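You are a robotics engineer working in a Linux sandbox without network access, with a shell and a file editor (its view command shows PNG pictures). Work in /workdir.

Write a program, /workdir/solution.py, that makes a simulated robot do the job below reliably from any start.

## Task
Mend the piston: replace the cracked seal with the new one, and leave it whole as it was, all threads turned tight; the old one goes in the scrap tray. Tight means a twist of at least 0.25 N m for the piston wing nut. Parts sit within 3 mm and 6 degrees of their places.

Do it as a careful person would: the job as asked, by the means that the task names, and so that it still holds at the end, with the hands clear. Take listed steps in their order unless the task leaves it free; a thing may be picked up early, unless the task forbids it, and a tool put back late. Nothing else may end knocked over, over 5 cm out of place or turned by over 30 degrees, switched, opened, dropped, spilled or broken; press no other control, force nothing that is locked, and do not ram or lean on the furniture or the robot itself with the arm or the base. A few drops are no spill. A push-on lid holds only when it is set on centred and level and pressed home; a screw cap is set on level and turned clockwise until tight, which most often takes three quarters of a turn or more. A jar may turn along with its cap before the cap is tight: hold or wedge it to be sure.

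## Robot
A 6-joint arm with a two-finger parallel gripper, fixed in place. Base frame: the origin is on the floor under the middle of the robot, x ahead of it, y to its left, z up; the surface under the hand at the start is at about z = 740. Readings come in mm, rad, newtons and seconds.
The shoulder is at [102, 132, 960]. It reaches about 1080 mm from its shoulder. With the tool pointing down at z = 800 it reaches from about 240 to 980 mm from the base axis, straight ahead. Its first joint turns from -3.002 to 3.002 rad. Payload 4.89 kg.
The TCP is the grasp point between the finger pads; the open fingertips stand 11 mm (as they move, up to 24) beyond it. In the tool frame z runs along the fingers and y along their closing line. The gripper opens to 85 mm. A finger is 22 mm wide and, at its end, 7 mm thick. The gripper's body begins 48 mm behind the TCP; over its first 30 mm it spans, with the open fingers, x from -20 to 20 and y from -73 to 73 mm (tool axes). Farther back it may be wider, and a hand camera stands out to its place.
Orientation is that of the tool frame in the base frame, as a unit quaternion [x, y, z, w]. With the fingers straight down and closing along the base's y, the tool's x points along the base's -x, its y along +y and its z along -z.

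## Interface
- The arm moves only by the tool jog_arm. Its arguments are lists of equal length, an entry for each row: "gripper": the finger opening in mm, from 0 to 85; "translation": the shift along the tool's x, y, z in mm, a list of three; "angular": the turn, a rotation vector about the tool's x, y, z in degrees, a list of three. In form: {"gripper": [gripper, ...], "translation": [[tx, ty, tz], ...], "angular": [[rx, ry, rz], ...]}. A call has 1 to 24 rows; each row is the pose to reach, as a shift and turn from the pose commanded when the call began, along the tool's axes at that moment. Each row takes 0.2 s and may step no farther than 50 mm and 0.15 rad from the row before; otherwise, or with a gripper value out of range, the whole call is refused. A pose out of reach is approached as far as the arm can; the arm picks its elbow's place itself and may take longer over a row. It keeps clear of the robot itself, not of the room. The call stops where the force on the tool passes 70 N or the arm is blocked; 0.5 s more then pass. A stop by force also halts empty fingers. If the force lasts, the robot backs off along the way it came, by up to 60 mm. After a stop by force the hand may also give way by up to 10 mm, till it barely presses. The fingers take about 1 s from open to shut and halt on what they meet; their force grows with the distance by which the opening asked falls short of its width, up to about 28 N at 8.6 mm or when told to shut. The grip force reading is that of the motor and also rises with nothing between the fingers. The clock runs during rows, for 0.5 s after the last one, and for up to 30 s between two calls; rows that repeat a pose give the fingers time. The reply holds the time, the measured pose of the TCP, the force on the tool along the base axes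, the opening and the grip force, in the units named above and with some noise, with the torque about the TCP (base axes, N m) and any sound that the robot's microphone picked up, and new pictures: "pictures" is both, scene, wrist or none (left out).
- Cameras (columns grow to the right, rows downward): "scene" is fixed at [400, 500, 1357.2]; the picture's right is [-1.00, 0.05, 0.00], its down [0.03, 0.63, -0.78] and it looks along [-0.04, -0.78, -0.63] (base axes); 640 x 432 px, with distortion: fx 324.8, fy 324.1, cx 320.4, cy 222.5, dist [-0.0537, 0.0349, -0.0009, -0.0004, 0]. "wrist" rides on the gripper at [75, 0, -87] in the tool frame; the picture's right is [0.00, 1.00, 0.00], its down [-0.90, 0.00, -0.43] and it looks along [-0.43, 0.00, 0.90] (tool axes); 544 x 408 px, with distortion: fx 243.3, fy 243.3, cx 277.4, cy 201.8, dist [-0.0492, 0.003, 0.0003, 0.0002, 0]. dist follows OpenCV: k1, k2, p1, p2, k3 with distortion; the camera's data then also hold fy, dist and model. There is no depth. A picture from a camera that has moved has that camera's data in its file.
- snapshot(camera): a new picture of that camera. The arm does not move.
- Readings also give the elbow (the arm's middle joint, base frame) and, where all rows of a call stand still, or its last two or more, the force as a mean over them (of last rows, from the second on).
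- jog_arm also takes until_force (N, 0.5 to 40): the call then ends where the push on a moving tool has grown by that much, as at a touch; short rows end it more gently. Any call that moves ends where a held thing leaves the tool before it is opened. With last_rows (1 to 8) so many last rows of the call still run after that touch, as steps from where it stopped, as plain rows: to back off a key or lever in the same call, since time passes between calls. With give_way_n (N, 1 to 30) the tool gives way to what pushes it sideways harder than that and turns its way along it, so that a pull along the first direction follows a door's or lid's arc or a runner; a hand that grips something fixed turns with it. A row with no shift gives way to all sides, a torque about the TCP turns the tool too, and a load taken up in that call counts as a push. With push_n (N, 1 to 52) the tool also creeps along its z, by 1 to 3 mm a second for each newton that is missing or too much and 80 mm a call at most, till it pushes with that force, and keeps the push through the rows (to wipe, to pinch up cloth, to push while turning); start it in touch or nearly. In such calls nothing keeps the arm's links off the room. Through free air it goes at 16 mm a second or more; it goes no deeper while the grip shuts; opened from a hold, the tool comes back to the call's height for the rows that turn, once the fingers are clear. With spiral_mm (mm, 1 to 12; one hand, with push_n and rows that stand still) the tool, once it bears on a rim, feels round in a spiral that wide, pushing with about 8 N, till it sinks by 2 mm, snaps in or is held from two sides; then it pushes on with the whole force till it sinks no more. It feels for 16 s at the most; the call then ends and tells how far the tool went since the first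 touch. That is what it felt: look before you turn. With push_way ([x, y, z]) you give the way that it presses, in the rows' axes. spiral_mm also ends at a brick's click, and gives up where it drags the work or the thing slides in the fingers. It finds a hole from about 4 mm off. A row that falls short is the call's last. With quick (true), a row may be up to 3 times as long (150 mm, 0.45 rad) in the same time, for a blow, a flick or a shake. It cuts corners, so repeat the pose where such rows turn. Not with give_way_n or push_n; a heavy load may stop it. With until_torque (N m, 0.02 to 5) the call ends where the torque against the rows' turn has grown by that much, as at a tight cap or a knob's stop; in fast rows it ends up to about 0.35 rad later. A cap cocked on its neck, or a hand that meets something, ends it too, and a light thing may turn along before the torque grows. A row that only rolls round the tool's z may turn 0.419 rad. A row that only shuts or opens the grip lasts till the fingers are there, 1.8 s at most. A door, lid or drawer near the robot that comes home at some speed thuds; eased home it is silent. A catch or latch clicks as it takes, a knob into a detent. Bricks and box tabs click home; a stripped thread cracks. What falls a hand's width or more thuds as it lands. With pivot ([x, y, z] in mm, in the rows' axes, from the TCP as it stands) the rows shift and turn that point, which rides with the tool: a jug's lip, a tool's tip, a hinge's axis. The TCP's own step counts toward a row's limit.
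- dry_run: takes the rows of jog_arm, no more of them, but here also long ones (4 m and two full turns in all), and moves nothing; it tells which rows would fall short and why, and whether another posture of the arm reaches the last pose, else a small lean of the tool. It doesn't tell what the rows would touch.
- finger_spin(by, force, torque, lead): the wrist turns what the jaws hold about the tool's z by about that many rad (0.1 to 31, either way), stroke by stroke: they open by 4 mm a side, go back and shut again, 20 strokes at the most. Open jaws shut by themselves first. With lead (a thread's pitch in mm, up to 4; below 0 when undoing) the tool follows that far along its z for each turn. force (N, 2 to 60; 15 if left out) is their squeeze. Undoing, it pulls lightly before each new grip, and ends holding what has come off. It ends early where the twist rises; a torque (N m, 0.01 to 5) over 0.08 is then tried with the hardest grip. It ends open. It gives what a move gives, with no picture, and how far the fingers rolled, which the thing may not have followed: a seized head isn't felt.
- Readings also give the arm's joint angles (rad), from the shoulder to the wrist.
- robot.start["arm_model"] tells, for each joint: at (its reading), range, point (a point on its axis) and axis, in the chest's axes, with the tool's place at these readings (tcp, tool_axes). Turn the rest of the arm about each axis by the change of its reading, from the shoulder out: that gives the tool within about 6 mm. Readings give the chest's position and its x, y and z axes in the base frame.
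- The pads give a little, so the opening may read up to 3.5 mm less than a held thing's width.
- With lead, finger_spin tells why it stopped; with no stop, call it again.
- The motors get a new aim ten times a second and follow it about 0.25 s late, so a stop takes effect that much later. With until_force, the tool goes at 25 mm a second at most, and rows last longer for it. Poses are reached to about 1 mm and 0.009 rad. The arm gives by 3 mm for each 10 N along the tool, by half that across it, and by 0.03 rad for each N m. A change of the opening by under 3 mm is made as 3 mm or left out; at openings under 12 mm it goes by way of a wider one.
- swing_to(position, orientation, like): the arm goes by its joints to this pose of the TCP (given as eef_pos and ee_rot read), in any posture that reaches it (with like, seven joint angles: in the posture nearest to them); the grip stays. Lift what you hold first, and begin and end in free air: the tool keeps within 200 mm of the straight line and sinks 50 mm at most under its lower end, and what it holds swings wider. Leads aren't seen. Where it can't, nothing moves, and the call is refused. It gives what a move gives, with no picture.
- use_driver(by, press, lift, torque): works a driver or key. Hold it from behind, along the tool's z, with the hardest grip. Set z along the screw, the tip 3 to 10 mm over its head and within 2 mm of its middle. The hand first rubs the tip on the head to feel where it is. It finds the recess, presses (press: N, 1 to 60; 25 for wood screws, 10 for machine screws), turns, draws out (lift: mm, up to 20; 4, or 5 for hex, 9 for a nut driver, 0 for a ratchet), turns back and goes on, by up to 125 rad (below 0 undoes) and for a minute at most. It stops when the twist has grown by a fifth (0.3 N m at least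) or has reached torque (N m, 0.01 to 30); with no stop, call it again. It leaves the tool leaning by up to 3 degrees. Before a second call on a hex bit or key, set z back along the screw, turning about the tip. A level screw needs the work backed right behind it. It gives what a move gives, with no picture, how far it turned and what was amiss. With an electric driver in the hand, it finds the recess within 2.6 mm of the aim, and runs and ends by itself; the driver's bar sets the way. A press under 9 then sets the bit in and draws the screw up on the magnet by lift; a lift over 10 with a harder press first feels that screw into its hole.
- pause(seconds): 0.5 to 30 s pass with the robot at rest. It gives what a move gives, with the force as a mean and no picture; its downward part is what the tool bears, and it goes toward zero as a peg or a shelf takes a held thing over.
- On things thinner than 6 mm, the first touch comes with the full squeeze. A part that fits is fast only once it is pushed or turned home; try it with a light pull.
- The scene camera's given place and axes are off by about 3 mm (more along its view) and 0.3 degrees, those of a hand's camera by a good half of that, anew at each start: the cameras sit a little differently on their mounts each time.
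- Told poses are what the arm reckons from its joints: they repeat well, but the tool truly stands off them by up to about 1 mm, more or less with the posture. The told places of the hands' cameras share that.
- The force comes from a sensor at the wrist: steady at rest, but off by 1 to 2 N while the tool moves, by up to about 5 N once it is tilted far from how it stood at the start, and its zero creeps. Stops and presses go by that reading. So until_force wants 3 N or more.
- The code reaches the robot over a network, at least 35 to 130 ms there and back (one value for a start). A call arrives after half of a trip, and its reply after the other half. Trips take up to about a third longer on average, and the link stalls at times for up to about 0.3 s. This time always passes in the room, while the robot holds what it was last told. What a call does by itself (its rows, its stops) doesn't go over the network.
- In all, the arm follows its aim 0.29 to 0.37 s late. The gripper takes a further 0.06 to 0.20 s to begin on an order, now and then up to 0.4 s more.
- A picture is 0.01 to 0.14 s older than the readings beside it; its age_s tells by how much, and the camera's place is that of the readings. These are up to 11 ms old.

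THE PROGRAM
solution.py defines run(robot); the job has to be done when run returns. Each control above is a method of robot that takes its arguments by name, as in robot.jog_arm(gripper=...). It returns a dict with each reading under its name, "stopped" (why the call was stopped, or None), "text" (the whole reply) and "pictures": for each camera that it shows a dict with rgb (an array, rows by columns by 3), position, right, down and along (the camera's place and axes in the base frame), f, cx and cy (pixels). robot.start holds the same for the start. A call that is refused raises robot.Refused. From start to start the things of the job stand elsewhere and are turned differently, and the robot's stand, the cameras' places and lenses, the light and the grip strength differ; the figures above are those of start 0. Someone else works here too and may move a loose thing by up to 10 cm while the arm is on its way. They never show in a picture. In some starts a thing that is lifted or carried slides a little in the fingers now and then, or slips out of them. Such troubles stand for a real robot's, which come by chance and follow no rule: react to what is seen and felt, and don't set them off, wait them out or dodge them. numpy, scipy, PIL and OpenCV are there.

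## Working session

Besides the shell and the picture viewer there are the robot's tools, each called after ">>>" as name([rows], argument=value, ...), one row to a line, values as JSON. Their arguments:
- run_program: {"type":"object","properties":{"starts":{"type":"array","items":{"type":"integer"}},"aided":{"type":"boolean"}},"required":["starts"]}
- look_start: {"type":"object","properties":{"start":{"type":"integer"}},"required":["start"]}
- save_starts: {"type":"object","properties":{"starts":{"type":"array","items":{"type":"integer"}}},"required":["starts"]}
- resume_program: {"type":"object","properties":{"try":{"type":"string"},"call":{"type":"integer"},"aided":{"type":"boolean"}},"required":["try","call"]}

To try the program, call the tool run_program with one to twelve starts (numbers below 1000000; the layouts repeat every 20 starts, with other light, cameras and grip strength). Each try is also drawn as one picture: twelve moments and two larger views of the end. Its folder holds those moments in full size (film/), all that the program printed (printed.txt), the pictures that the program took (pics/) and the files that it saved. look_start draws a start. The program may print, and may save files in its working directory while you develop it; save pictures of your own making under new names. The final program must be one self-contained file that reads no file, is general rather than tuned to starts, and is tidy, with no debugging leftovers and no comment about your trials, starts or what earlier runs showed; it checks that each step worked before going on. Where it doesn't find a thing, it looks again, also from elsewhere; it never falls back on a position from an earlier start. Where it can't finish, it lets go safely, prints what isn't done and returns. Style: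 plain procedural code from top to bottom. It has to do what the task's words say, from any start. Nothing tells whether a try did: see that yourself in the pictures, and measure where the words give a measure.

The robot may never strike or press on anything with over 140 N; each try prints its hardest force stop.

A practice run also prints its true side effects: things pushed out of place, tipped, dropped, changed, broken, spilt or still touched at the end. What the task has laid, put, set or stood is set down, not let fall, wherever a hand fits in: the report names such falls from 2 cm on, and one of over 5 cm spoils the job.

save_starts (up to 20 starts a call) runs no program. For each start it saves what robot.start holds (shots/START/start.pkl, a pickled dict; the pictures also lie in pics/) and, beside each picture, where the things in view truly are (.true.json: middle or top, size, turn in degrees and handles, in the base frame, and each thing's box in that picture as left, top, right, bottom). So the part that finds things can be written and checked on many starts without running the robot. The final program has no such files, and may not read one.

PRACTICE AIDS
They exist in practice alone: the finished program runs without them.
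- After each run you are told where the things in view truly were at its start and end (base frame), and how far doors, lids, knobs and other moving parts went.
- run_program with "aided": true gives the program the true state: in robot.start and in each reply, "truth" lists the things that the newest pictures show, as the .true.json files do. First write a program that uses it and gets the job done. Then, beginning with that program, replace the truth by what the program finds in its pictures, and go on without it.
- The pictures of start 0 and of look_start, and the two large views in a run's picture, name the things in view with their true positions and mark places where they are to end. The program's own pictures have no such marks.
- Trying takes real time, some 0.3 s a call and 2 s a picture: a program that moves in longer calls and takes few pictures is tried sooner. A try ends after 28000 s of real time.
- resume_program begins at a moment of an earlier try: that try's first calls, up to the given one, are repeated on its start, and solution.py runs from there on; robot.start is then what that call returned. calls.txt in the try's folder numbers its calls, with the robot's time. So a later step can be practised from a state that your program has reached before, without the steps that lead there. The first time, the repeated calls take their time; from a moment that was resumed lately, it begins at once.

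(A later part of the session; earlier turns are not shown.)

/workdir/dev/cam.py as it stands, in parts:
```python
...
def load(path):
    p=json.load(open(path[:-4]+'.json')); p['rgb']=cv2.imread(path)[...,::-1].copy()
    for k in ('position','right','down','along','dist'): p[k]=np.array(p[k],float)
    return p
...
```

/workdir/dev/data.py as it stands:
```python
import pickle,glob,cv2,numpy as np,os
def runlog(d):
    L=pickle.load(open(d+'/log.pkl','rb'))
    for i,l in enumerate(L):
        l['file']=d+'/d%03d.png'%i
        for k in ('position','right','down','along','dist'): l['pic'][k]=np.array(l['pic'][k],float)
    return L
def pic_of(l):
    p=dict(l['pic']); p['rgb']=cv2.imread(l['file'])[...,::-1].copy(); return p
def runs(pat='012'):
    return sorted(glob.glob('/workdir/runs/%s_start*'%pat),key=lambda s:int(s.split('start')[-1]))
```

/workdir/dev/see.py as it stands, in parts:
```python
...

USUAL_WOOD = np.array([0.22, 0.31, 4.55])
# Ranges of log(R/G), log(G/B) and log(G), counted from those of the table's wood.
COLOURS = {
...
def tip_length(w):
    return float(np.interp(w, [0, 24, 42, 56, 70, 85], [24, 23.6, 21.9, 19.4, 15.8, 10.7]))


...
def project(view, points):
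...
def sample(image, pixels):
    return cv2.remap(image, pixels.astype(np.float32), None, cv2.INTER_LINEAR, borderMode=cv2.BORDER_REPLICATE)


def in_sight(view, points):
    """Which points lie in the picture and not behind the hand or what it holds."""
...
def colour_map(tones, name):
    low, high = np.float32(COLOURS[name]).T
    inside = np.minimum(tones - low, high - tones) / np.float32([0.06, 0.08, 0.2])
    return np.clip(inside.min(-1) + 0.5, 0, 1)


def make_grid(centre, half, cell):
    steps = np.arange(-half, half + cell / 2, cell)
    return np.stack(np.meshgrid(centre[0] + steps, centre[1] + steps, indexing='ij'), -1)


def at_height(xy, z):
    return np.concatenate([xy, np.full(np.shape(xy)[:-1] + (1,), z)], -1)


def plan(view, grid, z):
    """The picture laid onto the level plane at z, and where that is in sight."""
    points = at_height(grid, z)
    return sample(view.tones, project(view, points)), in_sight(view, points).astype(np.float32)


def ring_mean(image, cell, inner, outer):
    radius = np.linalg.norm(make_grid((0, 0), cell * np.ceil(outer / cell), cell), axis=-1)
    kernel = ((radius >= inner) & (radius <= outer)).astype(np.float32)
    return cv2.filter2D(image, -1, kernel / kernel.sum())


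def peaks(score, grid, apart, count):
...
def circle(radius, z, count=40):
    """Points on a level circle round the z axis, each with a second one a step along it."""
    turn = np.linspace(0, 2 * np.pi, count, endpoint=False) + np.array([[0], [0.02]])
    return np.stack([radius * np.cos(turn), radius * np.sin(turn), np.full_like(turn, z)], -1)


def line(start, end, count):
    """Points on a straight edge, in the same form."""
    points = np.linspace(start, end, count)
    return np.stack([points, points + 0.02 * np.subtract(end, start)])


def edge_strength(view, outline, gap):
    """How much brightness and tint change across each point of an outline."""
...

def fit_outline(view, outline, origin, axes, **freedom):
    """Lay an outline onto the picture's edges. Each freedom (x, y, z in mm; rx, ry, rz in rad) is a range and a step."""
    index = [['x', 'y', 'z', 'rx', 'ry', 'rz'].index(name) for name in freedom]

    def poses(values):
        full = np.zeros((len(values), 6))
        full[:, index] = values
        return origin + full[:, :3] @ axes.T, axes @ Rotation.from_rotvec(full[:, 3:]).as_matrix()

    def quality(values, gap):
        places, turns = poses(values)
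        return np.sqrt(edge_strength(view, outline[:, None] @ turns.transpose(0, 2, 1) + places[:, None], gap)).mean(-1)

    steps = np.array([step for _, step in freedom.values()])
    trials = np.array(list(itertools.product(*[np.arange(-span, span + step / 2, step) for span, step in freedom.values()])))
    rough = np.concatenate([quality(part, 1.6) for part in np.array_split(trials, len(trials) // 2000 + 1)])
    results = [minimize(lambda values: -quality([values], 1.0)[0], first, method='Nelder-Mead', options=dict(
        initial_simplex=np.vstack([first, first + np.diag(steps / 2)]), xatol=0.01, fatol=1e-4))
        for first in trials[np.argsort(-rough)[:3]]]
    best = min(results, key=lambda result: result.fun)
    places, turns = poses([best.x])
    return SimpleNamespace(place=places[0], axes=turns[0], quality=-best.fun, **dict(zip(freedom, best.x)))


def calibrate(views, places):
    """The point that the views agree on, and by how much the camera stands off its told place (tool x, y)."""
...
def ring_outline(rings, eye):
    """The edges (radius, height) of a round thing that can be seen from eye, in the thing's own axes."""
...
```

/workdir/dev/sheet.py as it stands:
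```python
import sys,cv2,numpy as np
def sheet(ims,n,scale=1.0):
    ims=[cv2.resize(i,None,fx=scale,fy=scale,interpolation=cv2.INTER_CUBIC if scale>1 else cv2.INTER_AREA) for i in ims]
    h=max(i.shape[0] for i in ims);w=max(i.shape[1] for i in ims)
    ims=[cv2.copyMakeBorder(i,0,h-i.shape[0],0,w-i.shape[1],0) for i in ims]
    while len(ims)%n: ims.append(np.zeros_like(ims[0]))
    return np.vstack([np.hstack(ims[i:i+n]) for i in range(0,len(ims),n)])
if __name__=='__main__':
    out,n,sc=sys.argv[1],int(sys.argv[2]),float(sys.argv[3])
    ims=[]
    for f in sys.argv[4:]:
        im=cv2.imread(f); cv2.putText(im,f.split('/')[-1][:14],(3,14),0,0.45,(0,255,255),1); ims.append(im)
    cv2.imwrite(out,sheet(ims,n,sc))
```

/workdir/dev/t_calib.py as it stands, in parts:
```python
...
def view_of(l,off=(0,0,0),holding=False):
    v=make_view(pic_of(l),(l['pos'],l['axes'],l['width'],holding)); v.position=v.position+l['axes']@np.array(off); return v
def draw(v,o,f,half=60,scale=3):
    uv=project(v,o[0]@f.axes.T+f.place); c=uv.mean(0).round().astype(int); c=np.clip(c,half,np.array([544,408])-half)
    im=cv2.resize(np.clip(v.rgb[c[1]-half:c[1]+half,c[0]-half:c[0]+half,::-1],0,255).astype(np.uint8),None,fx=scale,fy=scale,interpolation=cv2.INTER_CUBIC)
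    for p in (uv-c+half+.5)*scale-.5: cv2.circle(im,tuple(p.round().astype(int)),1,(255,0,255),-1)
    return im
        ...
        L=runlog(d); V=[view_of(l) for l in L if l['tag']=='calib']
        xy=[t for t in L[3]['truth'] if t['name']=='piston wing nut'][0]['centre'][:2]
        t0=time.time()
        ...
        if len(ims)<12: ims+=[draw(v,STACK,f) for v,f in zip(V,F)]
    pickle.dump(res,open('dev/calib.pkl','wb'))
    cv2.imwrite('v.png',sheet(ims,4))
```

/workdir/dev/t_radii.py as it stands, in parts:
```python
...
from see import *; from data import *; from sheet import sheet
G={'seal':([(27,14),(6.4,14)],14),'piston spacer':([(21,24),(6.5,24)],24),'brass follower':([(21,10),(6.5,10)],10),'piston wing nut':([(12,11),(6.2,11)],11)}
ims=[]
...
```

View /workdir/v.png

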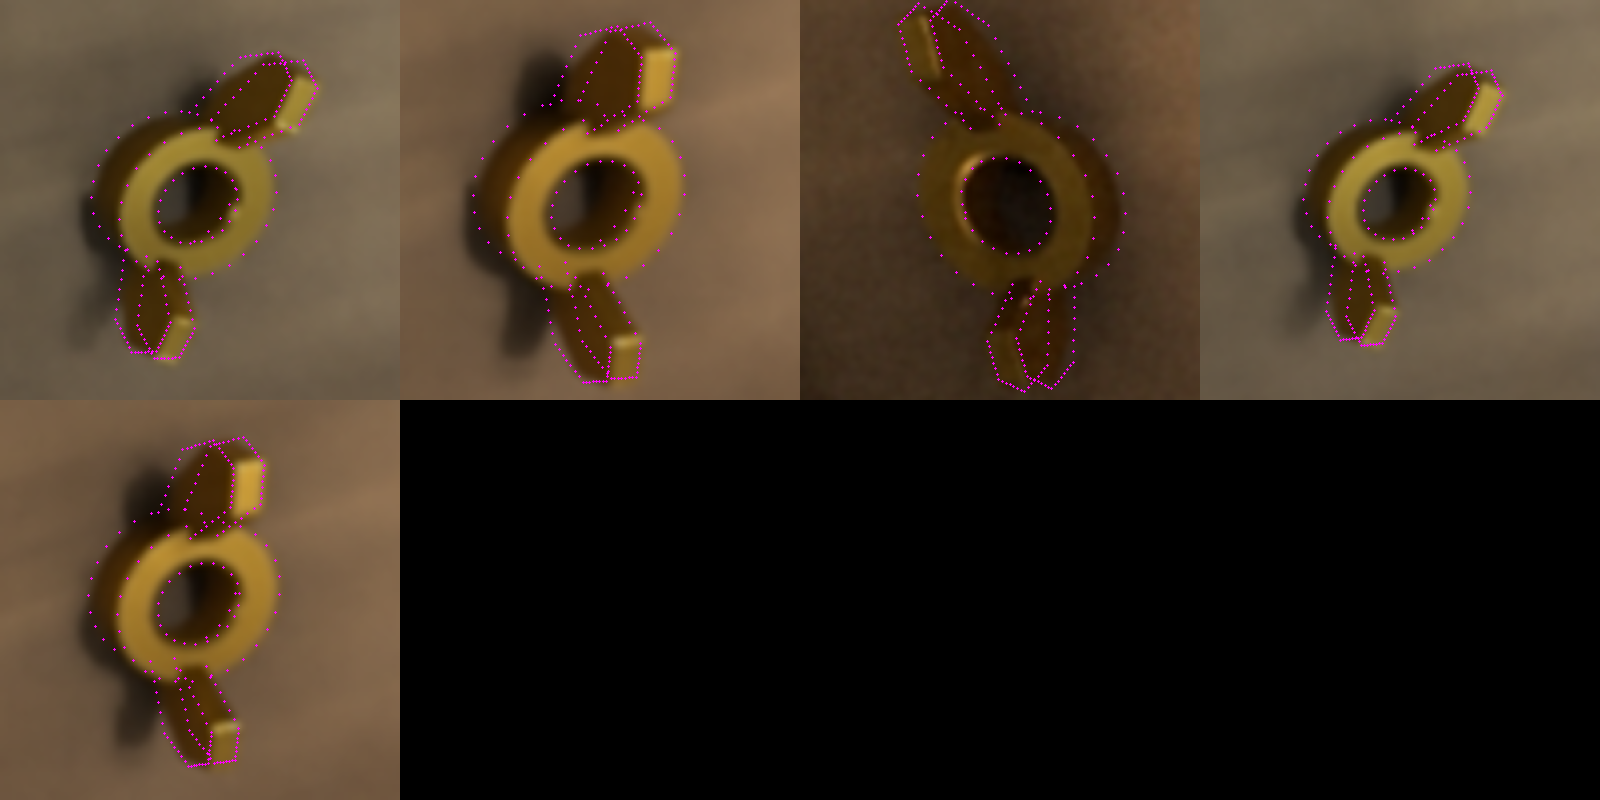

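```bash
cd /workdir; cat > dev/t_parts.py <<'E'
import sys,time; sys.path.insert(0,'dev')
from t_calib import *
rings=[(5.4,138.5),(12.1,139),(21,127),(21,117),(26.8,116.6),(28,103)]
C={}
for d in runs():
    L=runlog(d); V=[view_of(l) for l in L if l['tag']=='calib']
    o=np.array([*[t for t in L[3]['truth'] if t['name']=='piston wing nut'][0]['centre'][:2],740.])
    F=[fit_outline(v,ring_outline(rings,v.position-o),o,np.eye(3),x=(6,1),y=(6,1),z=(6,3)) for v in V]
    P,off,miss=calibrate(V,[f.place for f in F]); off[2]=P[2]-740; C[d]=(np.array([*P[:2],740]),off)
pickle.dump(C,open('dev/calib.pkl','wb'))
SH={'seal':[[26.7,14],[28,0],[6.2,14],[6.2,10]],'piston spacer':[[21.3,24],[23,22],[6.2,24]],'brass follower':[[21,10],[21,0],[6.2,10],[6.2,0]],'piston wing nut':[[12.1,12],[12,0],[6.1,12],[6.1,0]]}
for kind,rings in SH.items():
    D=[]
    for d in runs():
        for l in runlog(d):
            if l['tag'] in('near '+kind,'around '+kind,'set '+kind):
                t=min([t for t in l['truth'] if t['name']==kind],key=lambda t:np.linalg.norm(t['centre']-l['pos']))
                D.append((view_of(l,C[d][1]),np.array([*t['centre'][:2],740.]),l['tag']))
    for it in range(3):
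        F=[fit_outline(v,ring_outline(rings,v.position-o),o,np.eye(3),x=(4,1),y=(4,1)) for v,o,_ in D]
        E=np.array([(f.place-o)@v.hand[1] for f,(v,o,_) in zip(F,D)]); Q=[f.quality for f in F]
        print(kind,np.round(rings,2).tolist(),'err',E.mean(0).round(2)[:2],E.std(0).round(2)[:2],abs(E).max().round(1),'Q',np.percentile(Q,[0,50]).round(2))
        for k in range(len(rings)):
            O=[]
            for f,(v,_,_) in zip(F,D):
                o=ring_outline(rings,v.position-f.place); m=(abs(np.hypot(*o[0,:,:2].T)-rings[k][0])<.001)&(abs(o[0,:,2]-rings[k][1])<.001)
                if m.any(): O.append((v,o[:,m],f.place))
            def fn(q):
                return -sum(np.sqrt(edge_strength(v,o*[q[0]/rings[k][0],q[0]/rings[k][0],0]+[0,0,q[1] if k else rings[0][1]]+P,1.0)).sum() for v,o,P in O)
            q=minimize(fn,rings[k],method='Nelder-Mead',options=dict(initial_simplex=np.array(rings[k])+[[0,0],[.3,0],[0,.6]],xatol=.03,fatol=1)).x
            if k==0: q[1]=rings[0][1]
            rings[k]=list(q)
E
python3 dev/t_parts.py
```

```text
seal [[26.7, 14.0], [28.0, 0.0], [6.2, 14.0], [6.2, 10.0]] err [ 0.2  -0.16] [0.62 0.54] 1.5 Q [0.55 0.61]
seal [[26.7, 14.0], [27.84, 0.5], [6.29, 14.37], [6.18, 14.61]] err [ 0.46 -0.18] [0.63 0.53] 1.8 Q [0.58 0.64]
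seal [[26.7, 14.0], [27.75, 0.94], [6.2, 14.71], [6.18, 14.61]] err [ 0.53 -0.18] [0.64 0.53] 1.8 Q [0.58 0.64]
piston spacer [[21.3, 24.0], [23.0, 22.0], [6.2, 24.0]] err [-0.08 -0.2 ] [0.79 0.59] 1.5 Q [0.6 0.7]
piston spacer [[21.21, 24.0], [22.72, 21.59], [6.28, 23.93]] err [-0.12 -0.25] [0.8  0.61] 1.6 Q [0.55 0.65]
piston spacer [[21.21, 24.0], [22.52, 20.95], [6.28, 23.93]] err [-0.15 -0.28] [0.8  0.62] 1.6 Q [0.54 0.65]
brass follower [[21.0, 10.0], [21.0, 0.0], [6.2, 10.0], [6.2, 0.0]] err [-0.08 -0.13] [0.64 0.49] 1.1 Q [0.62 0.69]
brass follower [[21.05, 10.0], [20.64, -0.4], [6.25, 9.03], [6.28, 1.93]] err [-0.08 -0.11] [0.66 0.49] 1.2 Q [0.67 0.72]
brass follower [[21.05, 10.0], [20.64, -0.4], [6.25, 9.03], [6.28, 1.93]] err [-0.08 -0.11] [0.66 0.49] 1.2 Q [0.67 0.72]
piston wing nut [[12.1, 12.0], [12.0, 0.0], [6.1, 12.0], [6.1, 0.0]] err [-0.34 -0.44] [2.95 2.25] 17.8 Q [0.44 0.66]
piston wing nut [[11.98, 12.0], [11.59, 0.47], [6.23, 10.78], [6.11, 1.93]] err [-0.04 -0.08] [1.65 0.62] 9.4 Q [0.31 0.69]
piston wing nut [[11.92, 12.0], [11.59, 0.47], [6.06, 11.13], [6.0, 2.39]] err [ 0.06 -0.08] [1.29 0.58] 6.9 Q [0.3  0.69]
```

```bash
cd /workdir; cat > dev/t_hand.py <<'E'
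import sys,time; sys.path.insert(0,'dev')
from t_calib import *
C=pickle.load(open('dev/calib.pkl','rb'))
SH={'seal':[(26.7,14),(28,0),(6.2,14)],'cracked seal':[(26.7,14),(28,0),(6.2,14)],'piston spacer':[(21.3,24),(23,22),(6.25,24)],'brass follower':[(21,10),(20.8,0),(6.25,9.5),(6.25,1)],'piston wing nut':[(12,12),(11.8,0),(6.1,11.5),(6.1,1)]}
W={'seal':56,'cracked seal':56,'piston spacer':46,'brass follower':42,'piston wing nut':24}; H={'seal':14,'cracked seal':14,'piston spacer':24,'brass follower':10,'piston wing nut':23}
prof=[(10,12),(16,23),(22,23),(24,16)]
WINGS=np.concatenate([line((s*a[0],y,a[1]),(s*b[0],y,b[1]),4) for a,b in zip(prof,prof[1:]) for s in(1,-1) for y in(2,-2)],1)
def outline(kind,eye):
    o=ring_outline(SH[kind],eye)
    return np.concatenate([o,WINGS],1) if 'nut' in kind else o
if __name__=='__main__':
  ims=[]
  for kind in SH:
    E=[]
    for d in runs():
        for l in runlog(d):
            if l['tag'] in('carry '+kind,'low '+kind,'gripped '+kind,'over '+kind):
                t=min([t for t in l['truth'] if t['name']==kind],key=lambda t:np.linalg.norm(t['centre']-l['pos']))
                if l['axes'][2,2]>-0.99: continue
                v=view_of(l,C[d][1]); A=l['axes']*[1,-1,-1]; o=l['pos']-A[:,2]*(tip_length(W[kind])+1.5)
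                ol=outline(kind,(v.position-o)@A); t0=time.time()
                f=fit_outline(v,ol,o,A,x=(7,1),y=(1,1),z=(6,2),ry=(0.3,0.1),**(dict(rz=(0.15,0.15)) if 'nut' in kind else {}))
                e=(f.place+f.axes[:,2]*H[kind]/2-t['centre'])@A
                E.append([*e,np.degrees(f.ry),t['tilt'],f.quality,time.time()-t0])
                if abs(e[0])>1.8 or abs(abs(np.degrees(f.ry))-t['tilt'])>4: print('  ',d[-7:],l['tag'],np.round(E[-1],2)); ims.append(draw(v,ol,f,half=70,scale=2))
    E=np.array(E); print(kind,len(E),'mean',E.mean(0).round(2),'std',E.std(0).round(2),'minQ',E[:,5].min().round(2))
  if ims: cv2.imwrite('v.png',sheet(ims[:18],6))
E
python3 dev/t_hand.py
```

```text
   _start3 over seal [-2.11  0.39 -1.48  0.29  0.    0.58  0.09]
seal 68 mean [-0.42  0.09 -1.03  0.35  0.06  0.56  0.09] std [0.68 0.47 0.81 0.5  0.24 0.03 0.01] minQ 0.5
   _start1 carry cracked seal [-1.95 -0.24 -2.46 -0.65  2.    0.54  0.09]
   _start3 carry cracked seal [-2.21  0.58 -2.21 -3.28  4.    0.67  0.09]
cracked seal 22 mean [-0.77  0.05 -1.94 -0.36  0.91  0.62  0.09] std [0.7  0.64 0.72 1.49 1.24 0.06 0.  ] minQ 0.51
   _start1 gripped piston spacer [-3.12  0.05 -2.06  1.74  0.    0.63  0.09]
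   _start3 carry piston spacer [-2.47  0.42 -1.68  0.96  0.    0.6   0.1 ]
   _start3 low piston spacer [-2.77  0.07 -0.85  0.98  0.    0.7   0.09]
   _start3 gripped piston spacer [-2.7   0.09 -1.38  0.54  0.    0.76  0.09]
   start10 low piston spacer [-2.44 -0.21 -1.73  0.59  0.    0.74  0.09]
   start10 gripped piston spacer [-2.27  0.21 -1.94  1.08  0.    0.75  0.1 ]
   start10 over piston spacer [-2.04 -0.35 -1.29  0.08  0.    0.59  0.09]
piston spacer 44 mean [-1.06  0.02 -1.02  0.25  0.05  0.66  0.1 ] std [0.87 0.36 0.67 0.62 0.21 0.07 0.01] minQ 0.55
   _start1 low brass follower [-2.96 -0.4  -5.2  21.45  0.    0.64  0.08]
   _start1 gripped brass follower [-3.31 -0.09 -5.77 21.46  0.    0.66  0.09]
   _start1 over brass follower [-2.02 -0.31 -2.11  1.63  0.    0.69  0.09]
   _start3 low brass follower [-2.29  0.62 -2.    1.58  0.    0.69  0.08]
   _start3 gripped brass follower [-3.19  0.6  -5.42 21.94  0.    0.67  0.09]
   _start3 over brass follower [-1.99 -0.12 -1.24  1.34  0.    0.68  0.08]
   start10 low brass follower [-2.04 -0.16 -1.83  0.84  0.    0.66  0.07]
   start10 gripped brass follower [-2.02  0.08 -1.66  1.12  0.    0.65  0.07]
   start10 over brass follower [-2.33  0.02 -0.86  0.84  0.    0.69  0.08]
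   start14 carry brass follower [-2.   -0.77 -4.98 22.95  0.    0.65  0.08]
   start14 low brass follower [-1.01 -0.33 -4.59 19.58  0.    0.66  0.08]
   start14 over brass follower [-1.41 -0.36 -4.12 17.87  0.    0.65  0.07]
brass follower 46 mean [-0.92  0.06 -1.29  3.64  0.02  0.7   0.08] std [1.01 0.51 1.64 6.72 0.15 0.04 0.01] minQ 0.64
   _start1 low piston wing nut [-0.68 -0.29 -3.74 10.53  0.    0.62  0.24]
   _start1 gripped piston wing nut [-3.09 -0.38 -6.42 12.06  0.    0.61  0.25]
   _start1 over piston wing nut [ 3.59  0.85 -5.91  7.15  0.    0.64  0.25]
   _start2 carry piston wing nut [ 2.41 -0.63 -5.72  5.19  1.    0.63  0.23]
   _start2 low piston wing nut [ 1.2   0.39 -2.32 11.61  0.    0.66  0.25]
   _start2 gripped piston wing nut [-1.18  0.03 -4.1   8.37  0.    0.69  0.25]
   _start2 over piston wing nut [ 2.34 -1.4  -6.31  5.79  0.    0.66  0.24]
   _start3 carry piston wing nut [-2.35  1.05 -3.84  2.96  1.    0.66  0.28]
   _start3 low piston wing nut [-4.16  0.05 -5.37  5.73  0.    0.63  0.27]
   _start3 gripped piston wing nut [-1.75  0.32 -3.14 11.87  0.    0.63  0.27]
   _start3 over piston wing nut [-1.18  0.71 -3.65  5.64  0.    0.69  0.27]
   _start4 carry piston wing nut [ 2.38 -0.56 -5.35  0.56  0.    0.61  0.27]
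   _start5 carry piston wing nut [ 3.36 -0.83 -5.67  1.74  0.    0.65  0.26]
   _start5 gripped piston wing nut [-0.1   0.94 -2.41 10.4   0.    0.7   0.26]
   _start5 over piston wing nut [ 3.23 -0.43 -5.52 -0.13  0.    0.7   0.27]
   _start6 carry piston wing nut [ 2.62 -0.14 -5.67  6.9   0.    0.59  0.27]
   _start6 low piston wing nut [-3.19 -0.32 -2.95 -2.11  0.    0.54  0.28]
   _start6 gripped piston wing nut [-0.57 -0.19 -3.81 12.04  0.    0.65  0.27]
   _start6 over piston wing nut [ 2.78 -0.5  -5.4  -1.33  0.    0.69  0.25]
   _start7 carry piston wing nut [ 7.4  -0.98 -0.21  3.44  0.    0.59  0.25]
   _start7 gripped piston wing nut [-5.01 -0.1  -7.41 12.84  0.    0.73  0.25]
   _start7 over piston wing nut [ 2.5   0.1  -5.37 -0.17  0.    0.75  0.28]
   _start8 carry piston wing nut [ 4.01 -0.91 -4.07  6.03  0.    0.55  0.27]
   _start8 low piston wing nut [-1.45 -0.42 -4.38  7.37  0.    0.53  0.27]
   _start8 gripped piston wing nut [-0.89 -0.   -4.69 11.86  0.    0.64  0.25]
   _start8 over piston wing nut [-1.62  0.26 -4.09 10.31  1.    0.64  0.26]
   _start9 carry piston wing nut [ 2.67 -0.46 -6.04  6.02  0.    0.59  0.27]
   _start9 gripped piston wing nut [-0.69  0.   -4.2   8.11  0.    0.66  0.25]
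   _start9 over piston wing nut [ 1.94 -0.35 -6.21 -1.66  0.    0.72  0.25]
   start10 carry piston wing nut [ 2.59  1.51 -5.69  5.18  0.    0.63  0.26]
   start10 low piston wing nut [-1.37  0.7  -3.06 11.2   0.    0.64  0.24]
   start10 gripped piston wing nut [-2.28  0.28 -4.36  8.46  0.    0.65  0.26]
   start10 over piston wing nut [ 3.1   1.32 -6.31  6.42  0.    0.68  0.24]
   start11 carry piston wing nut [ 1.96  0.45 -5.75  5.74  0.    0.7   0.25]
   start11 low piston wing nut [-1.7  -0.21 -3.72  9.09  0.    0.69  0.26]
   start11 gripped piston wing nut [-0.32 -0.1  -2.54  7.52  0.    0.71  0.26]
   start11 over piston wing nut [ 1.91  0.26 -6.53  5.24  0.    0.75  0.29]
   start14 carry piston wing nut [-2.13  0.04 -3.32  6.47  0.    0.66  0.25]
   start14 low piston wing nut [-0.13  0.04 -3.38 10.87  0.    0.65  0.25]
   start14 gripped piston wing nut [ 0.12 -0.7  -2.59 11.36  0.    0.65  0.25]
   start14 over piston wing nut [-1.93 -0.33 -4.04  9.92  0.    0.67  0.24]
piston wing nut 48 mean [ 0.15  0.01 -4.16  5.75  0.06  0.65  0.26] std [2.44 0.59 1.64 4.59 0.24 0.05 0.01] minQ 0.51
```

```bash
cd /workdir; cat > dev/t_hand2.py <<'E'
import sys,time; sys.path.insert(0,'dev')
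from t_hand import *
ims=[]
for kind in SH:
    E=[]
    for d in runs():
        L=runlog(d)
        for i,l in enumerate(L):
            if l['tag']=='over '+kind and L[i-1]['tag']=='gripped '+kind:
                g=L[i-1]; below=g['pos'][2]-740; row=[]
                for m in (g,l):
                    t=min([t for t in m['truth'] if t['name']==kind],key=lambda t:np.linalg.norm(t['centre']-m['pos']))
                    v=view_of(m,C[d][1]); A=m['axes']*[1,-1,-1]; o=m['pos']-A[:,2]*below
                    ol=outline(kind,(v.position-o)@A)
                    if 'nut' in kind: ol=ol[:,(ol[0,:,2]>9)&(ol[0,:,0]<13)]
                    f=fit_outline(v,ol,o,A,x=(5,0.5),y=(1,1),**(dict(rz=(0.15,0.15)) if 'nut' in kind else {}))
                    f2=fit_outline(v,ol-[0,0,SH[kind][0][1]],f.place+A[:,2]*SH[kind][0][1],f.axes,x=(1,1),ry=(0.3,0.05))
                    tr=(t['centre']-m['pos'])@A
                    row+=[f.x,f.y,f.x-tr[0],np.degrees(f2.ry),f.quality]
                    if m is l and (abs(row[5]-row[0])>0.8 or abs(row[8])>4): print(d[-7:],kind,np.round(row,2)); ims.append(draw(v,ol,f,half=70,scale=2))
                E.append(row+[row[5]-row[0]])
    if E: E=np.array(E); print(kind,len(E),'\n mean',E.mean(0).round(2),'\n std ',E.std(0).round(2))
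if ims: cv2.imwrite('v.png',sheet(ims[:18],6))
E
python3 dev/t_hand2.py
```

```text
_start9 seal [-0.49 -0.45 -0.42 -0.95  0.59  0.89 -1.01  0.93 -1.58  0.51]
seal 22 
 mean [ 0.29  0.03  0.12 -0.14  0.59  0.44 -0.07  0.15 -0.26  0.53  0.15] 
 std  [0.65 0.38 0.65 0.7  0.03 0.6  0.35 0.59 1.18 0.02 0.38]
piston spacer 11 
 mean [-0.4   0.01 -0.31 -0.71  0.7  -0.39 -0.03 -0.33 -0.82  0.6   0.02] 
 std  [1.06 0.28 0.6  0.55 0.05 1.04 0.26 0.55 0.63 0.04 0.21]
brass follower 11 
 mean [-0.1   0.02 -0.15  0.57  0.69  0.05 -0.05 -0.43  0.12  0.7   0.15] 
 std  [0.72 0.29 0.68 0.66 0.04 0.68 0.23 0.46 0.48 0.04 0.16]
_start1 piston wing nut [-0.12 -0.48  0.07 -3.52  0.61 -0.07  0.33  0.82 -7.44  0.64]
_start2 piston wing nut [  1.3    0.34   0.95   0.15   0.72   0.77  -0.3    0.09 -16.55   0.61]
_start3 piston wing nut [-0.57 -0.49 -0.78 -1.24  0.68  5.77  0.01  7.59 -4.59  0.71]
_start5 piston wing nut [ 0.48  0.39  0.25  0.16  0.77  1.85  0.17  1.16 -1.09  0.64]
_start6 piston wing nut [  1.04  -0.15   0.7   -3.22   0.66   1.2    0.9    0.79 -17.55   0.63]
_start7 piston wing nut [  0.26   0.6    0.18  -1.32   0.79  -0.11  -0.09  -0.58 -15.79   0.69]
_start8 piston wing nut [  1.29   0.12   1.09  -2.56   0.62   0.97  -0.13   0.03 -16.25   0.61]
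_start9 piston wing nut [ 1.5  -0.23  1.52 -3.76  0.64  5.43 -0.21  5.97 -6.79  0.74]
start10 piston wing nut [ 3.600e-01  1.900e-01 -1.000e-02 -1.790e+00  6.800e-01  5.800e-01
  4.000e-01  5.100e-01 -1.646e+01  6.300e-01]
start11 piston wing nut [ 0.35 -0.38  0.36  0.45  0.76  5.97  0.09  5.77 -3.9   0.77]
start14 piston wing nut [ 0.63  0.09  0.43  0.05  0.73  5.91 -0.48  6.19 -4.92  0.68]
piston wing nut 11 
 mean [  0.59  -0.     0.43  -1.51   0.7    2.57   0.06   2.58 -10.12   0.67
   1.98] 
 std  [0.61 0.35 0.59 1.51 0.06 2.48 0.37 2.94 6.05 0.05 2.6 ]
```

```bash
cd /workdir; python3 - <<'E'
s=open('dev/see.py').read()
s=s.replace("def fit_outline(view, outline, origin, axes, **freedom):","def fit_outline(view, outline, origin, axes, plain=None, **freedom):")
s=s.replace("""        return np.sqrt(edge_strength(view, outline[:, None] @ turns.transpose(0, 2, 1) + places[:, None], gap)).mean(-1)
""","""        def mean(points):
            return np.sqrt(edge_strength(view, points[:, None] @ turns.transpose(0, 2, 1) + places[:, None], gap)).mean(-1)
        return mean(outline) - (0 if plain is None else PW * mean(plain))
""")
s=s.replace("USUAL_WOOD =","PW=0.5\nUSUAL_WOOD =",1)
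open('dev/see.py','w').write(s)
E
cat > dev/t_hand3.py <<'E'
import sys,time; sys.path.insert(0,'dev')
from t_hand import *; import see
kind='piston wing nut'; D=[]
for d in runs():
    for l in runlog(d):
        if l['tag'] in('carry '+kind,'low '+kind,'gripped '+kind,'over '+kind):
            t=min([t for t in l['truth'] if t['name']==kind],key=lambda t:np.linalg.norm(t['centre']-l['pos']))
            A=l['axes']*[1,-1,-1]; D.append((d,l,view_of(l,C[d][1]),A,np.array(t['centre'])-A[:,2]*11))
pl=circle(9.1,12,24); pl=pl[:,abs(pl[0,:,1])>3.5]
for pw in (0,0.5,1.0):
  for mode in ('all','upper','far'):
    see.PW=pw; E=[]; ims=[]
    for d,l,v,A,o in D:
        ol=outline(kind,(v.position-o)@A)
        if mode=='upper': ol=ol[:,(ol[0,:,2]>9)]
        if mode=='far': ol=ol[:,(ol[0,:,2]>9)&(ol[0,:,0]<8)]
        f=fit_outline(v,ol,o,A,pl,x=(7,0.5),y=(1,1),rz=(0.15,0.15)); E.append([f.x,f.y,f.quality]); ims.append(draw(v,ol,f,half=50,scale=2))
    E=np.array(E); ok=abs(E[:,0])<2.2
    print(pw,mode,'bad',(~ok).sum(),E[ok].mean(0).round(2),E[ok].std(0).round(2),E[ok,2].min().round(2))
    if pw==0.5 and mode=='all': cv2.imwrite('v.png',sheet(ims[:24],8))
E
python3 dev/t_hand3.py
```

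```text
0 all bad 13 [0.26 0.1  0.62] [0.58 0.5  0.05] 0.49
0 upper bad 31 [0.62 0.12 0.66] [0.63 0.51 0.07] 0.48
0 far bad 24 [ 1.14 -0.03  0.69] [0.61 0.46 0.06] 0.52
0.5 all bad 6 [0.76 0.14 0.48] [0.65 0.52 0.06] 0.31
0.5 upper bad 15 [1.03 0.08 0.49] [0.62 0.59 0.07] 0.28
0.5 far bad 12 [1.1  0.11 0.55] [0.6  0.57 0.06] 0.34
1.0 all bad 2 [0.81 0.08 0.34] [0.64 0.55 0.07] 0.15
1.0 upper bad 6 [0.95 0.06 0.36] [0.66 0.61 0.08] 0.11
1.0 far bad 6 [0.99 0.04 0.42] [0.67 0.63 0.08] 0.15
```

View /workdir/v.png

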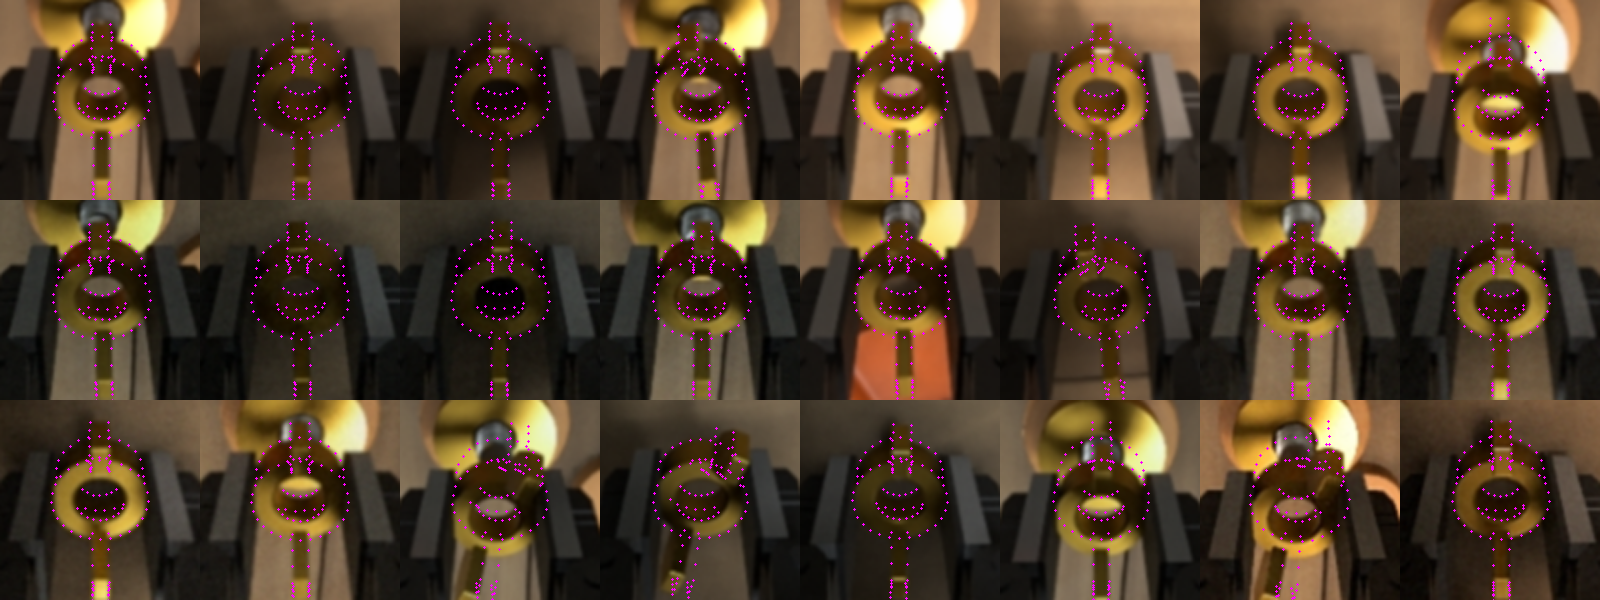

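```bash
cd /workdir; sed -i 's/^PW=0.5/PW=1.0/' dev/see.py; cat >> dev/see.py <<'E'


def behind_piston(job, view, points):
    rays = view.position - points
    hidden = False
    for height, radius in ((20, 30), (50, 14), (80, 30), (100, 31), (120, 29), (140, 14)):
        crossing = points + rays * (job.table + height - points[..., 2:]) / rays[..., 2:]
        hidden = hidden | (np.linalg.norm(crossing[..., :2] - job.piston, axis=-1) < radius)
    return hidden


def colour_plan(job, views, grid, height, *names):
    """How much each cell at this height shows these colours, and whether any view sees it."""
    points = at_height(grid, job.table + height)
    total = count = 0
    for view in views:
        seen = in_sight(view, points) & ~behind_piston(job, view, points)
        tones = sample(view.tones, project(view, points)) - job.wood
        total, count = total + seen * np.max([colour_map(tones, name) for name in names], 0), count + seen
    return (total / np.maximum(count, 1)).astype(np.float32), (count > 0).astype(np.float32)


def ring_share(member, seen, cell, inner, outer):
    return ring_mean(member, cell, inner, outer) / np.maximum(ring_mean(seen, cell, inner, outer), 0.6)


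def spot(job, views, part, centre, half):
    cell = 2.0
    grid, (radius, top) = make_grid(centre, half, cell), part.rings[0]
    member = colour_plan(job, views, grid, top, *part.colours)
    score = ring_share(*member, cell, 7, radius - 1) - ring_share(*member, cell, radius + 5, radius + 14)
    score -= ring_share(*colour_plan(job, views, grid, top, 'white'), cell, radius + 5, radius + 25)
    return peaks(score, grid, radius + 5, 4)


def tray_outline():
    corners = np.array([(1, 1), (-1, 1), (-1, -1), (1, -1), (1, 1)])
    sides = [line(a + 0.1 * (b - a), b + 0.1 * (a - b), 14) for size in ((54, 49), (51, 46))
             for a, b in zip(*[at_height(corners[k:] * size, 26.0) for k in (0, 1)])]
    return np.concatenate(sides, 1)
E
cat > dev/t_spot.py <<'E'
import sys,time; sys.path.insert(0,'dev')
from t_hand import *
COL={'seal':['tan'],'cracked seal':['black'],'piston spacer':['steel'],'brass follower':['brass','white'],'piston wing nut':['brass','white']}
R={k:[] for k in SH}; ims=[]
for d in runs():
    L=runlog(d); job=SimpleNamespace(piston=C[d][0][:2],table=740.)
    V=[view_of(l,C[d][1]) for l in L[:3]]
    g=make_grid(job.piston,150,4); T=np.concatenate([t[s>0] for t,s in (plan(v,g,740.) for v in V)]); job.wood=np.median(T,0)
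    truth={(t['name'],tuple(t['centre'])):t for l in L[:3] for t in l['truth']}.values()
    ns=[t for t in truth if t['name']=='seal' and t['centre'][2]<760][0]; tr=[t for t in truth if t['name']=='scrap tray'][0]
    t0=time.time(); c=spot(job,V,SimpleNamespace(rings=SH['seal'],colours=COL['seal']),job.piston,330)
    grid=make_grid(job.piston,330,3.); m=colour_plan(job,V,grid,15,'orange')
    sc=ring_share(*m,3.,0,50)-ring_share(*m,3.,80,100); (s,xy),=peaks(sc,grid,60,1)
    o=np.array([*xy,740.]); v=max(V,key=lambda v:(in_sight(v,tray_outline()[0]+o)&~behind_piston(job,v,tray_outline()[0]+o)).mean())
    f=fit_outline(v,tray_outline(),o,np.eye(3),x=(12,2),y=(12,2),rz=(1.6,0.08))
    print(d[-7:],job.wood.round(2),'seal',[(round(s,2),int(np.linalg.norm(p-ns['centre'][:2]))) for s,p in c[:2]],'tray',round(s,2),(xy-tr['centre'][:2]).round(),(f.place[:2]-tr['centre'][:2]).round(),round((np.degrees(f.rz)-tr['yaw']+90)%180-90),round(f.quality,2),round(time.time()-t0,1))
    grid=make_grid(job.piston,330,3.)
    w=np.max([colour_plan(job,[v],grid,0,'wood')[0] for v in V],0); wh=colour_plan(job,V,grid,0,'white')[0]
    ims.append(cv2.resize((np.dstack([wh,w,m[0]])*255).astype(np.uint8),None,fx=1.5,fy=1.5))
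    for l in L:
        if l['tag'].split()[0] in('far','above','on','done','near'):
            v=view_of(l,C[d][1])
            for kind in SH:
                c=spot(job,[v],SimpleNamespace(rings=SH[kind],colours=COL[kind]),job.piston,250)
                TT=[t for t in l['truth'] if t['name']==kind and t['foot_top_z'][0]<746]
                for t in TT:
                    P=circle(SH[kind][0][0],SH[kind][0][1])[0]+[*t['centre'][:2],740]
                    if (in_sight(v,P)&~behind_piston(job,v,P)).all():
                        R[kind].append((1,max([s for s,p in c if np.linalg.norm(p-t['centre'][:2])<6]+[0]),l['file'],l['tag']))
                for s,p in c:
                    if all(np.linalg.norm(p-t['centre'][:2])>15 for t in TT):
                        other=[t['name'] for t in l['truth'] if np.linalg.norm(p-t['centre'][:2])<30]
                        R[kind].append((0,s,l['file'],other[:1])); break
for k,r in R.items():
    print(k,'true',np.percentile([x[1] for x in r if x[0]],[0,2,10,50]).round(2),'false',np.percentile([x[1] for x in r if not x[0]],[50,90,98,100]).round(2))
    print('   worst',[(round(x[1],2),x[2][23:]) for x in sorted([x for x in r if x[0]],key=lambda x:x[1])[:3]],'\n   false',[(round(x[1],2),x[2][23:],x[3]) for x in sorted([x for x in r if not x[0]],key=lambda x:-x[1])[:4]])
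cv2.imwrite('v.png',sheet(ims,4))
E
time python3 dev/t_spot.py
```

```text
Traceback (most recent call last):
  File "/workdir/dev/t_spot.py", line 9, in <module>
    truth={(t['name'],tuple(t['centre'])):t for l in L[:3] for t in l['truth']}.values()
                            ~^^^^^^^^^^
KeyError: 'centre'

real	0m0.608s
user	0m0.648s
sys	0m0.101s
```

View /workdir/v.png

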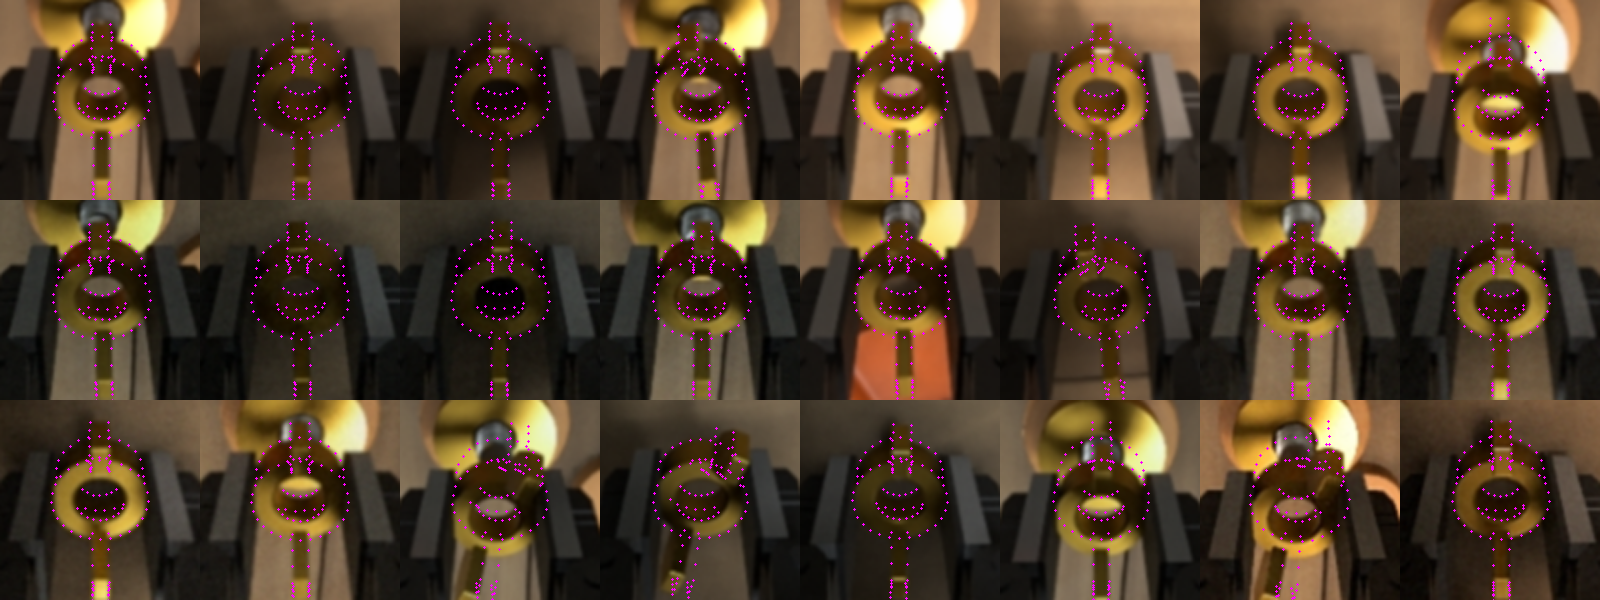

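```bash
cd /workdir; sed -i "s/        l\['file'\]=d/        l['truth']=[t for t in l['truth'] if 'centre' in t]\n        l['file']=d/" dev/data.py; time python3 dev/t_spot.py
```

```text
_start1 [0.24 0.3  4.57] seal [(0.93, 5), (0.26, 501)] tray 1.0 [ 2. -8.] [0. 0.] -1 0.7 0.7
_start2 [0.27 0.34 4.8 ] seal [(0.46, 8), (0.38, 575)] tray 1.0 [ 2. -4.] [-3.  1.] 0 0.69 0.7
_start3 [0.12 0.24 4.46] seal [(0.89, 3), (0.14, 512)] tray 1.0 [  2. -10.] [-1. -2.] 0 0.74 0.6
_start4 [0.23 0.28 4.53] seal [(0.97, 2), (0.09, 30)] tray 0.93 [-2.  7.] [ 1. -5.] 0 0.64 0.6
_start5 [0.21 0.3  4.52] seal [(0.93, 3), (0.2, 354)] tray 1.0 [ 2. -9.] [ 0. -1.] -1 0.68 0.6
_start6 [0.14 0.23 4.62] seal [(0.91, 3), (0.25, 540)] tray 1.0 [ 3. -6.] [-1. -1.] -1 0.7 0.6
_start7 [0.3  0.37 4.6 ] seal [(0.81, 4), (0.13, 35)] tray 1.0 [ 2. -2.] [-8. 13.] 0 0.78 0.6
_start8 [0.24 0.3  4.69] seal [(0.84, 5), (0.29, 604)] tray 1.0 [ 6. -3.] [-0.  1.] 0 0.66 0.6
_start9 [0.26 0.39 4.64] seal [(0.9, 0), (0.2, 555)] tray 0.29 [-16.   6.] [-0.  3.] 0 0.7 0.6
start10 [0.26 0.35 4.32] seal [(0.93, 3), (0.11, 33)] tray 1.0 [ 4. -0.] [ 1. -1.] 0 0.7 0.7
start11 [0.21 0.31 4.51] seal [(0.95, 0), (0.64, 484)] tray 1.0 [ 0. -5.] [-3. -0.] 0 0.75 0.6
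start14 [0.18 0.27 4.5 ] seal [(0.93, 1), (0.17, 404)] tray 1.0 [-5. -3.] [-1.  1.] 0 0.68 0.6
seal true [0.   0.54 0.9  0.97] false [0.12 0.17 0.36 0.76]
   worst [(0, '14/d028.png'), (0.4, '2/d027.png'), (0.53, '2/d015.png')] 
   false [(0.76, '14/d028.png', ['seal']), (0.66, '8/d028.png', ['seal']), (0.44, '7/d036.png', ['seal']), (0.42, '5/d034.png', ['seal'])]
cracked seal true [0.79 0.8  0.87 0.93] false [0.16 0.57 0.77 0.91]
   worst [(0.79, '1/d045.png'), (0.81, '7/d064.png'), (0.87, '2/d033.png')] 
   false [(0.91, '9/d052.png', []), (0.88, '3/d046.png', []), (0.8, '1/d046.png', []), (0.79, '14/d035.png', [])]
piston spacer true [0.99 0.99 1.   1.  ] false [0.48 0.74 0.84 0.93]
   worst [(0.99, '2/d027.png'), (0.99, '1/d027.png'), (1.0, '1/d034.png')] 
   false [(0.93, '2/d023.png', ['brass follower']), (0.9, '2/d015.png', ['brass follower']), (0.9, '2/d038.png', ['brass follower']), (0.88, '8/d019.png', [])]
brass follower true [0.88 0.93 0.96 1.  ] false [0.47 0.87 1.   1.  ]
   worst [(0.88, '7/d047.png'), (0.92, '2/d019.png'), (0.93, '2/d044.png')] 
   false [(1.0, '14/d023.png', ['piston spacer']), (1.0, '10/d023.png', ['piston spacer']), (1.0, '14/d027.png', ['piston spacer']), (1.0, '10/d032.png', ['piston spacer'])]
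piston wing nut true [0.   0.   0.76 0.92] false [0.57 0.73 0.88 0.97]
   worst [(0, '2/d033.png'), (0, '5/d011.png'), (0, '5/d027.png')] 
   false [(0.97, '6/d056.png', []), (0.95, '7/d036.png', ['piston spacer']), (0.94, '3/d052.png', ['piston wing nut']), (0.89, '8/d019.png', [])]
real	1m56.926s
user	1m56.116s
sys	0m0.459s
```

```bash
cd /workdir; python3 dev/sheet.py a.png 4 0.7 runs/012_start2/d027.png runs/012_start2/d023.png runs/012_start2/d033.png runs/012_start5/d011.png runs/012_start14/d028.png runs/012_start7/d000.png runs/012_start7/d001.png runs/012_start9/d001.png; python3 -c "
import cv2,numpy as np
a=cv2.imread('a.png');v=cv2.imread('v.png')[:664]
v=cv2.resize(v,None,fx=a.shape[1]/v.shape[1],fy=a.shape[1]/v.shape[1])
cv2.imwrite('b.png',np.vstack([a,v[:,:a.shape[1]]]))"
```

```text
(no output)
```

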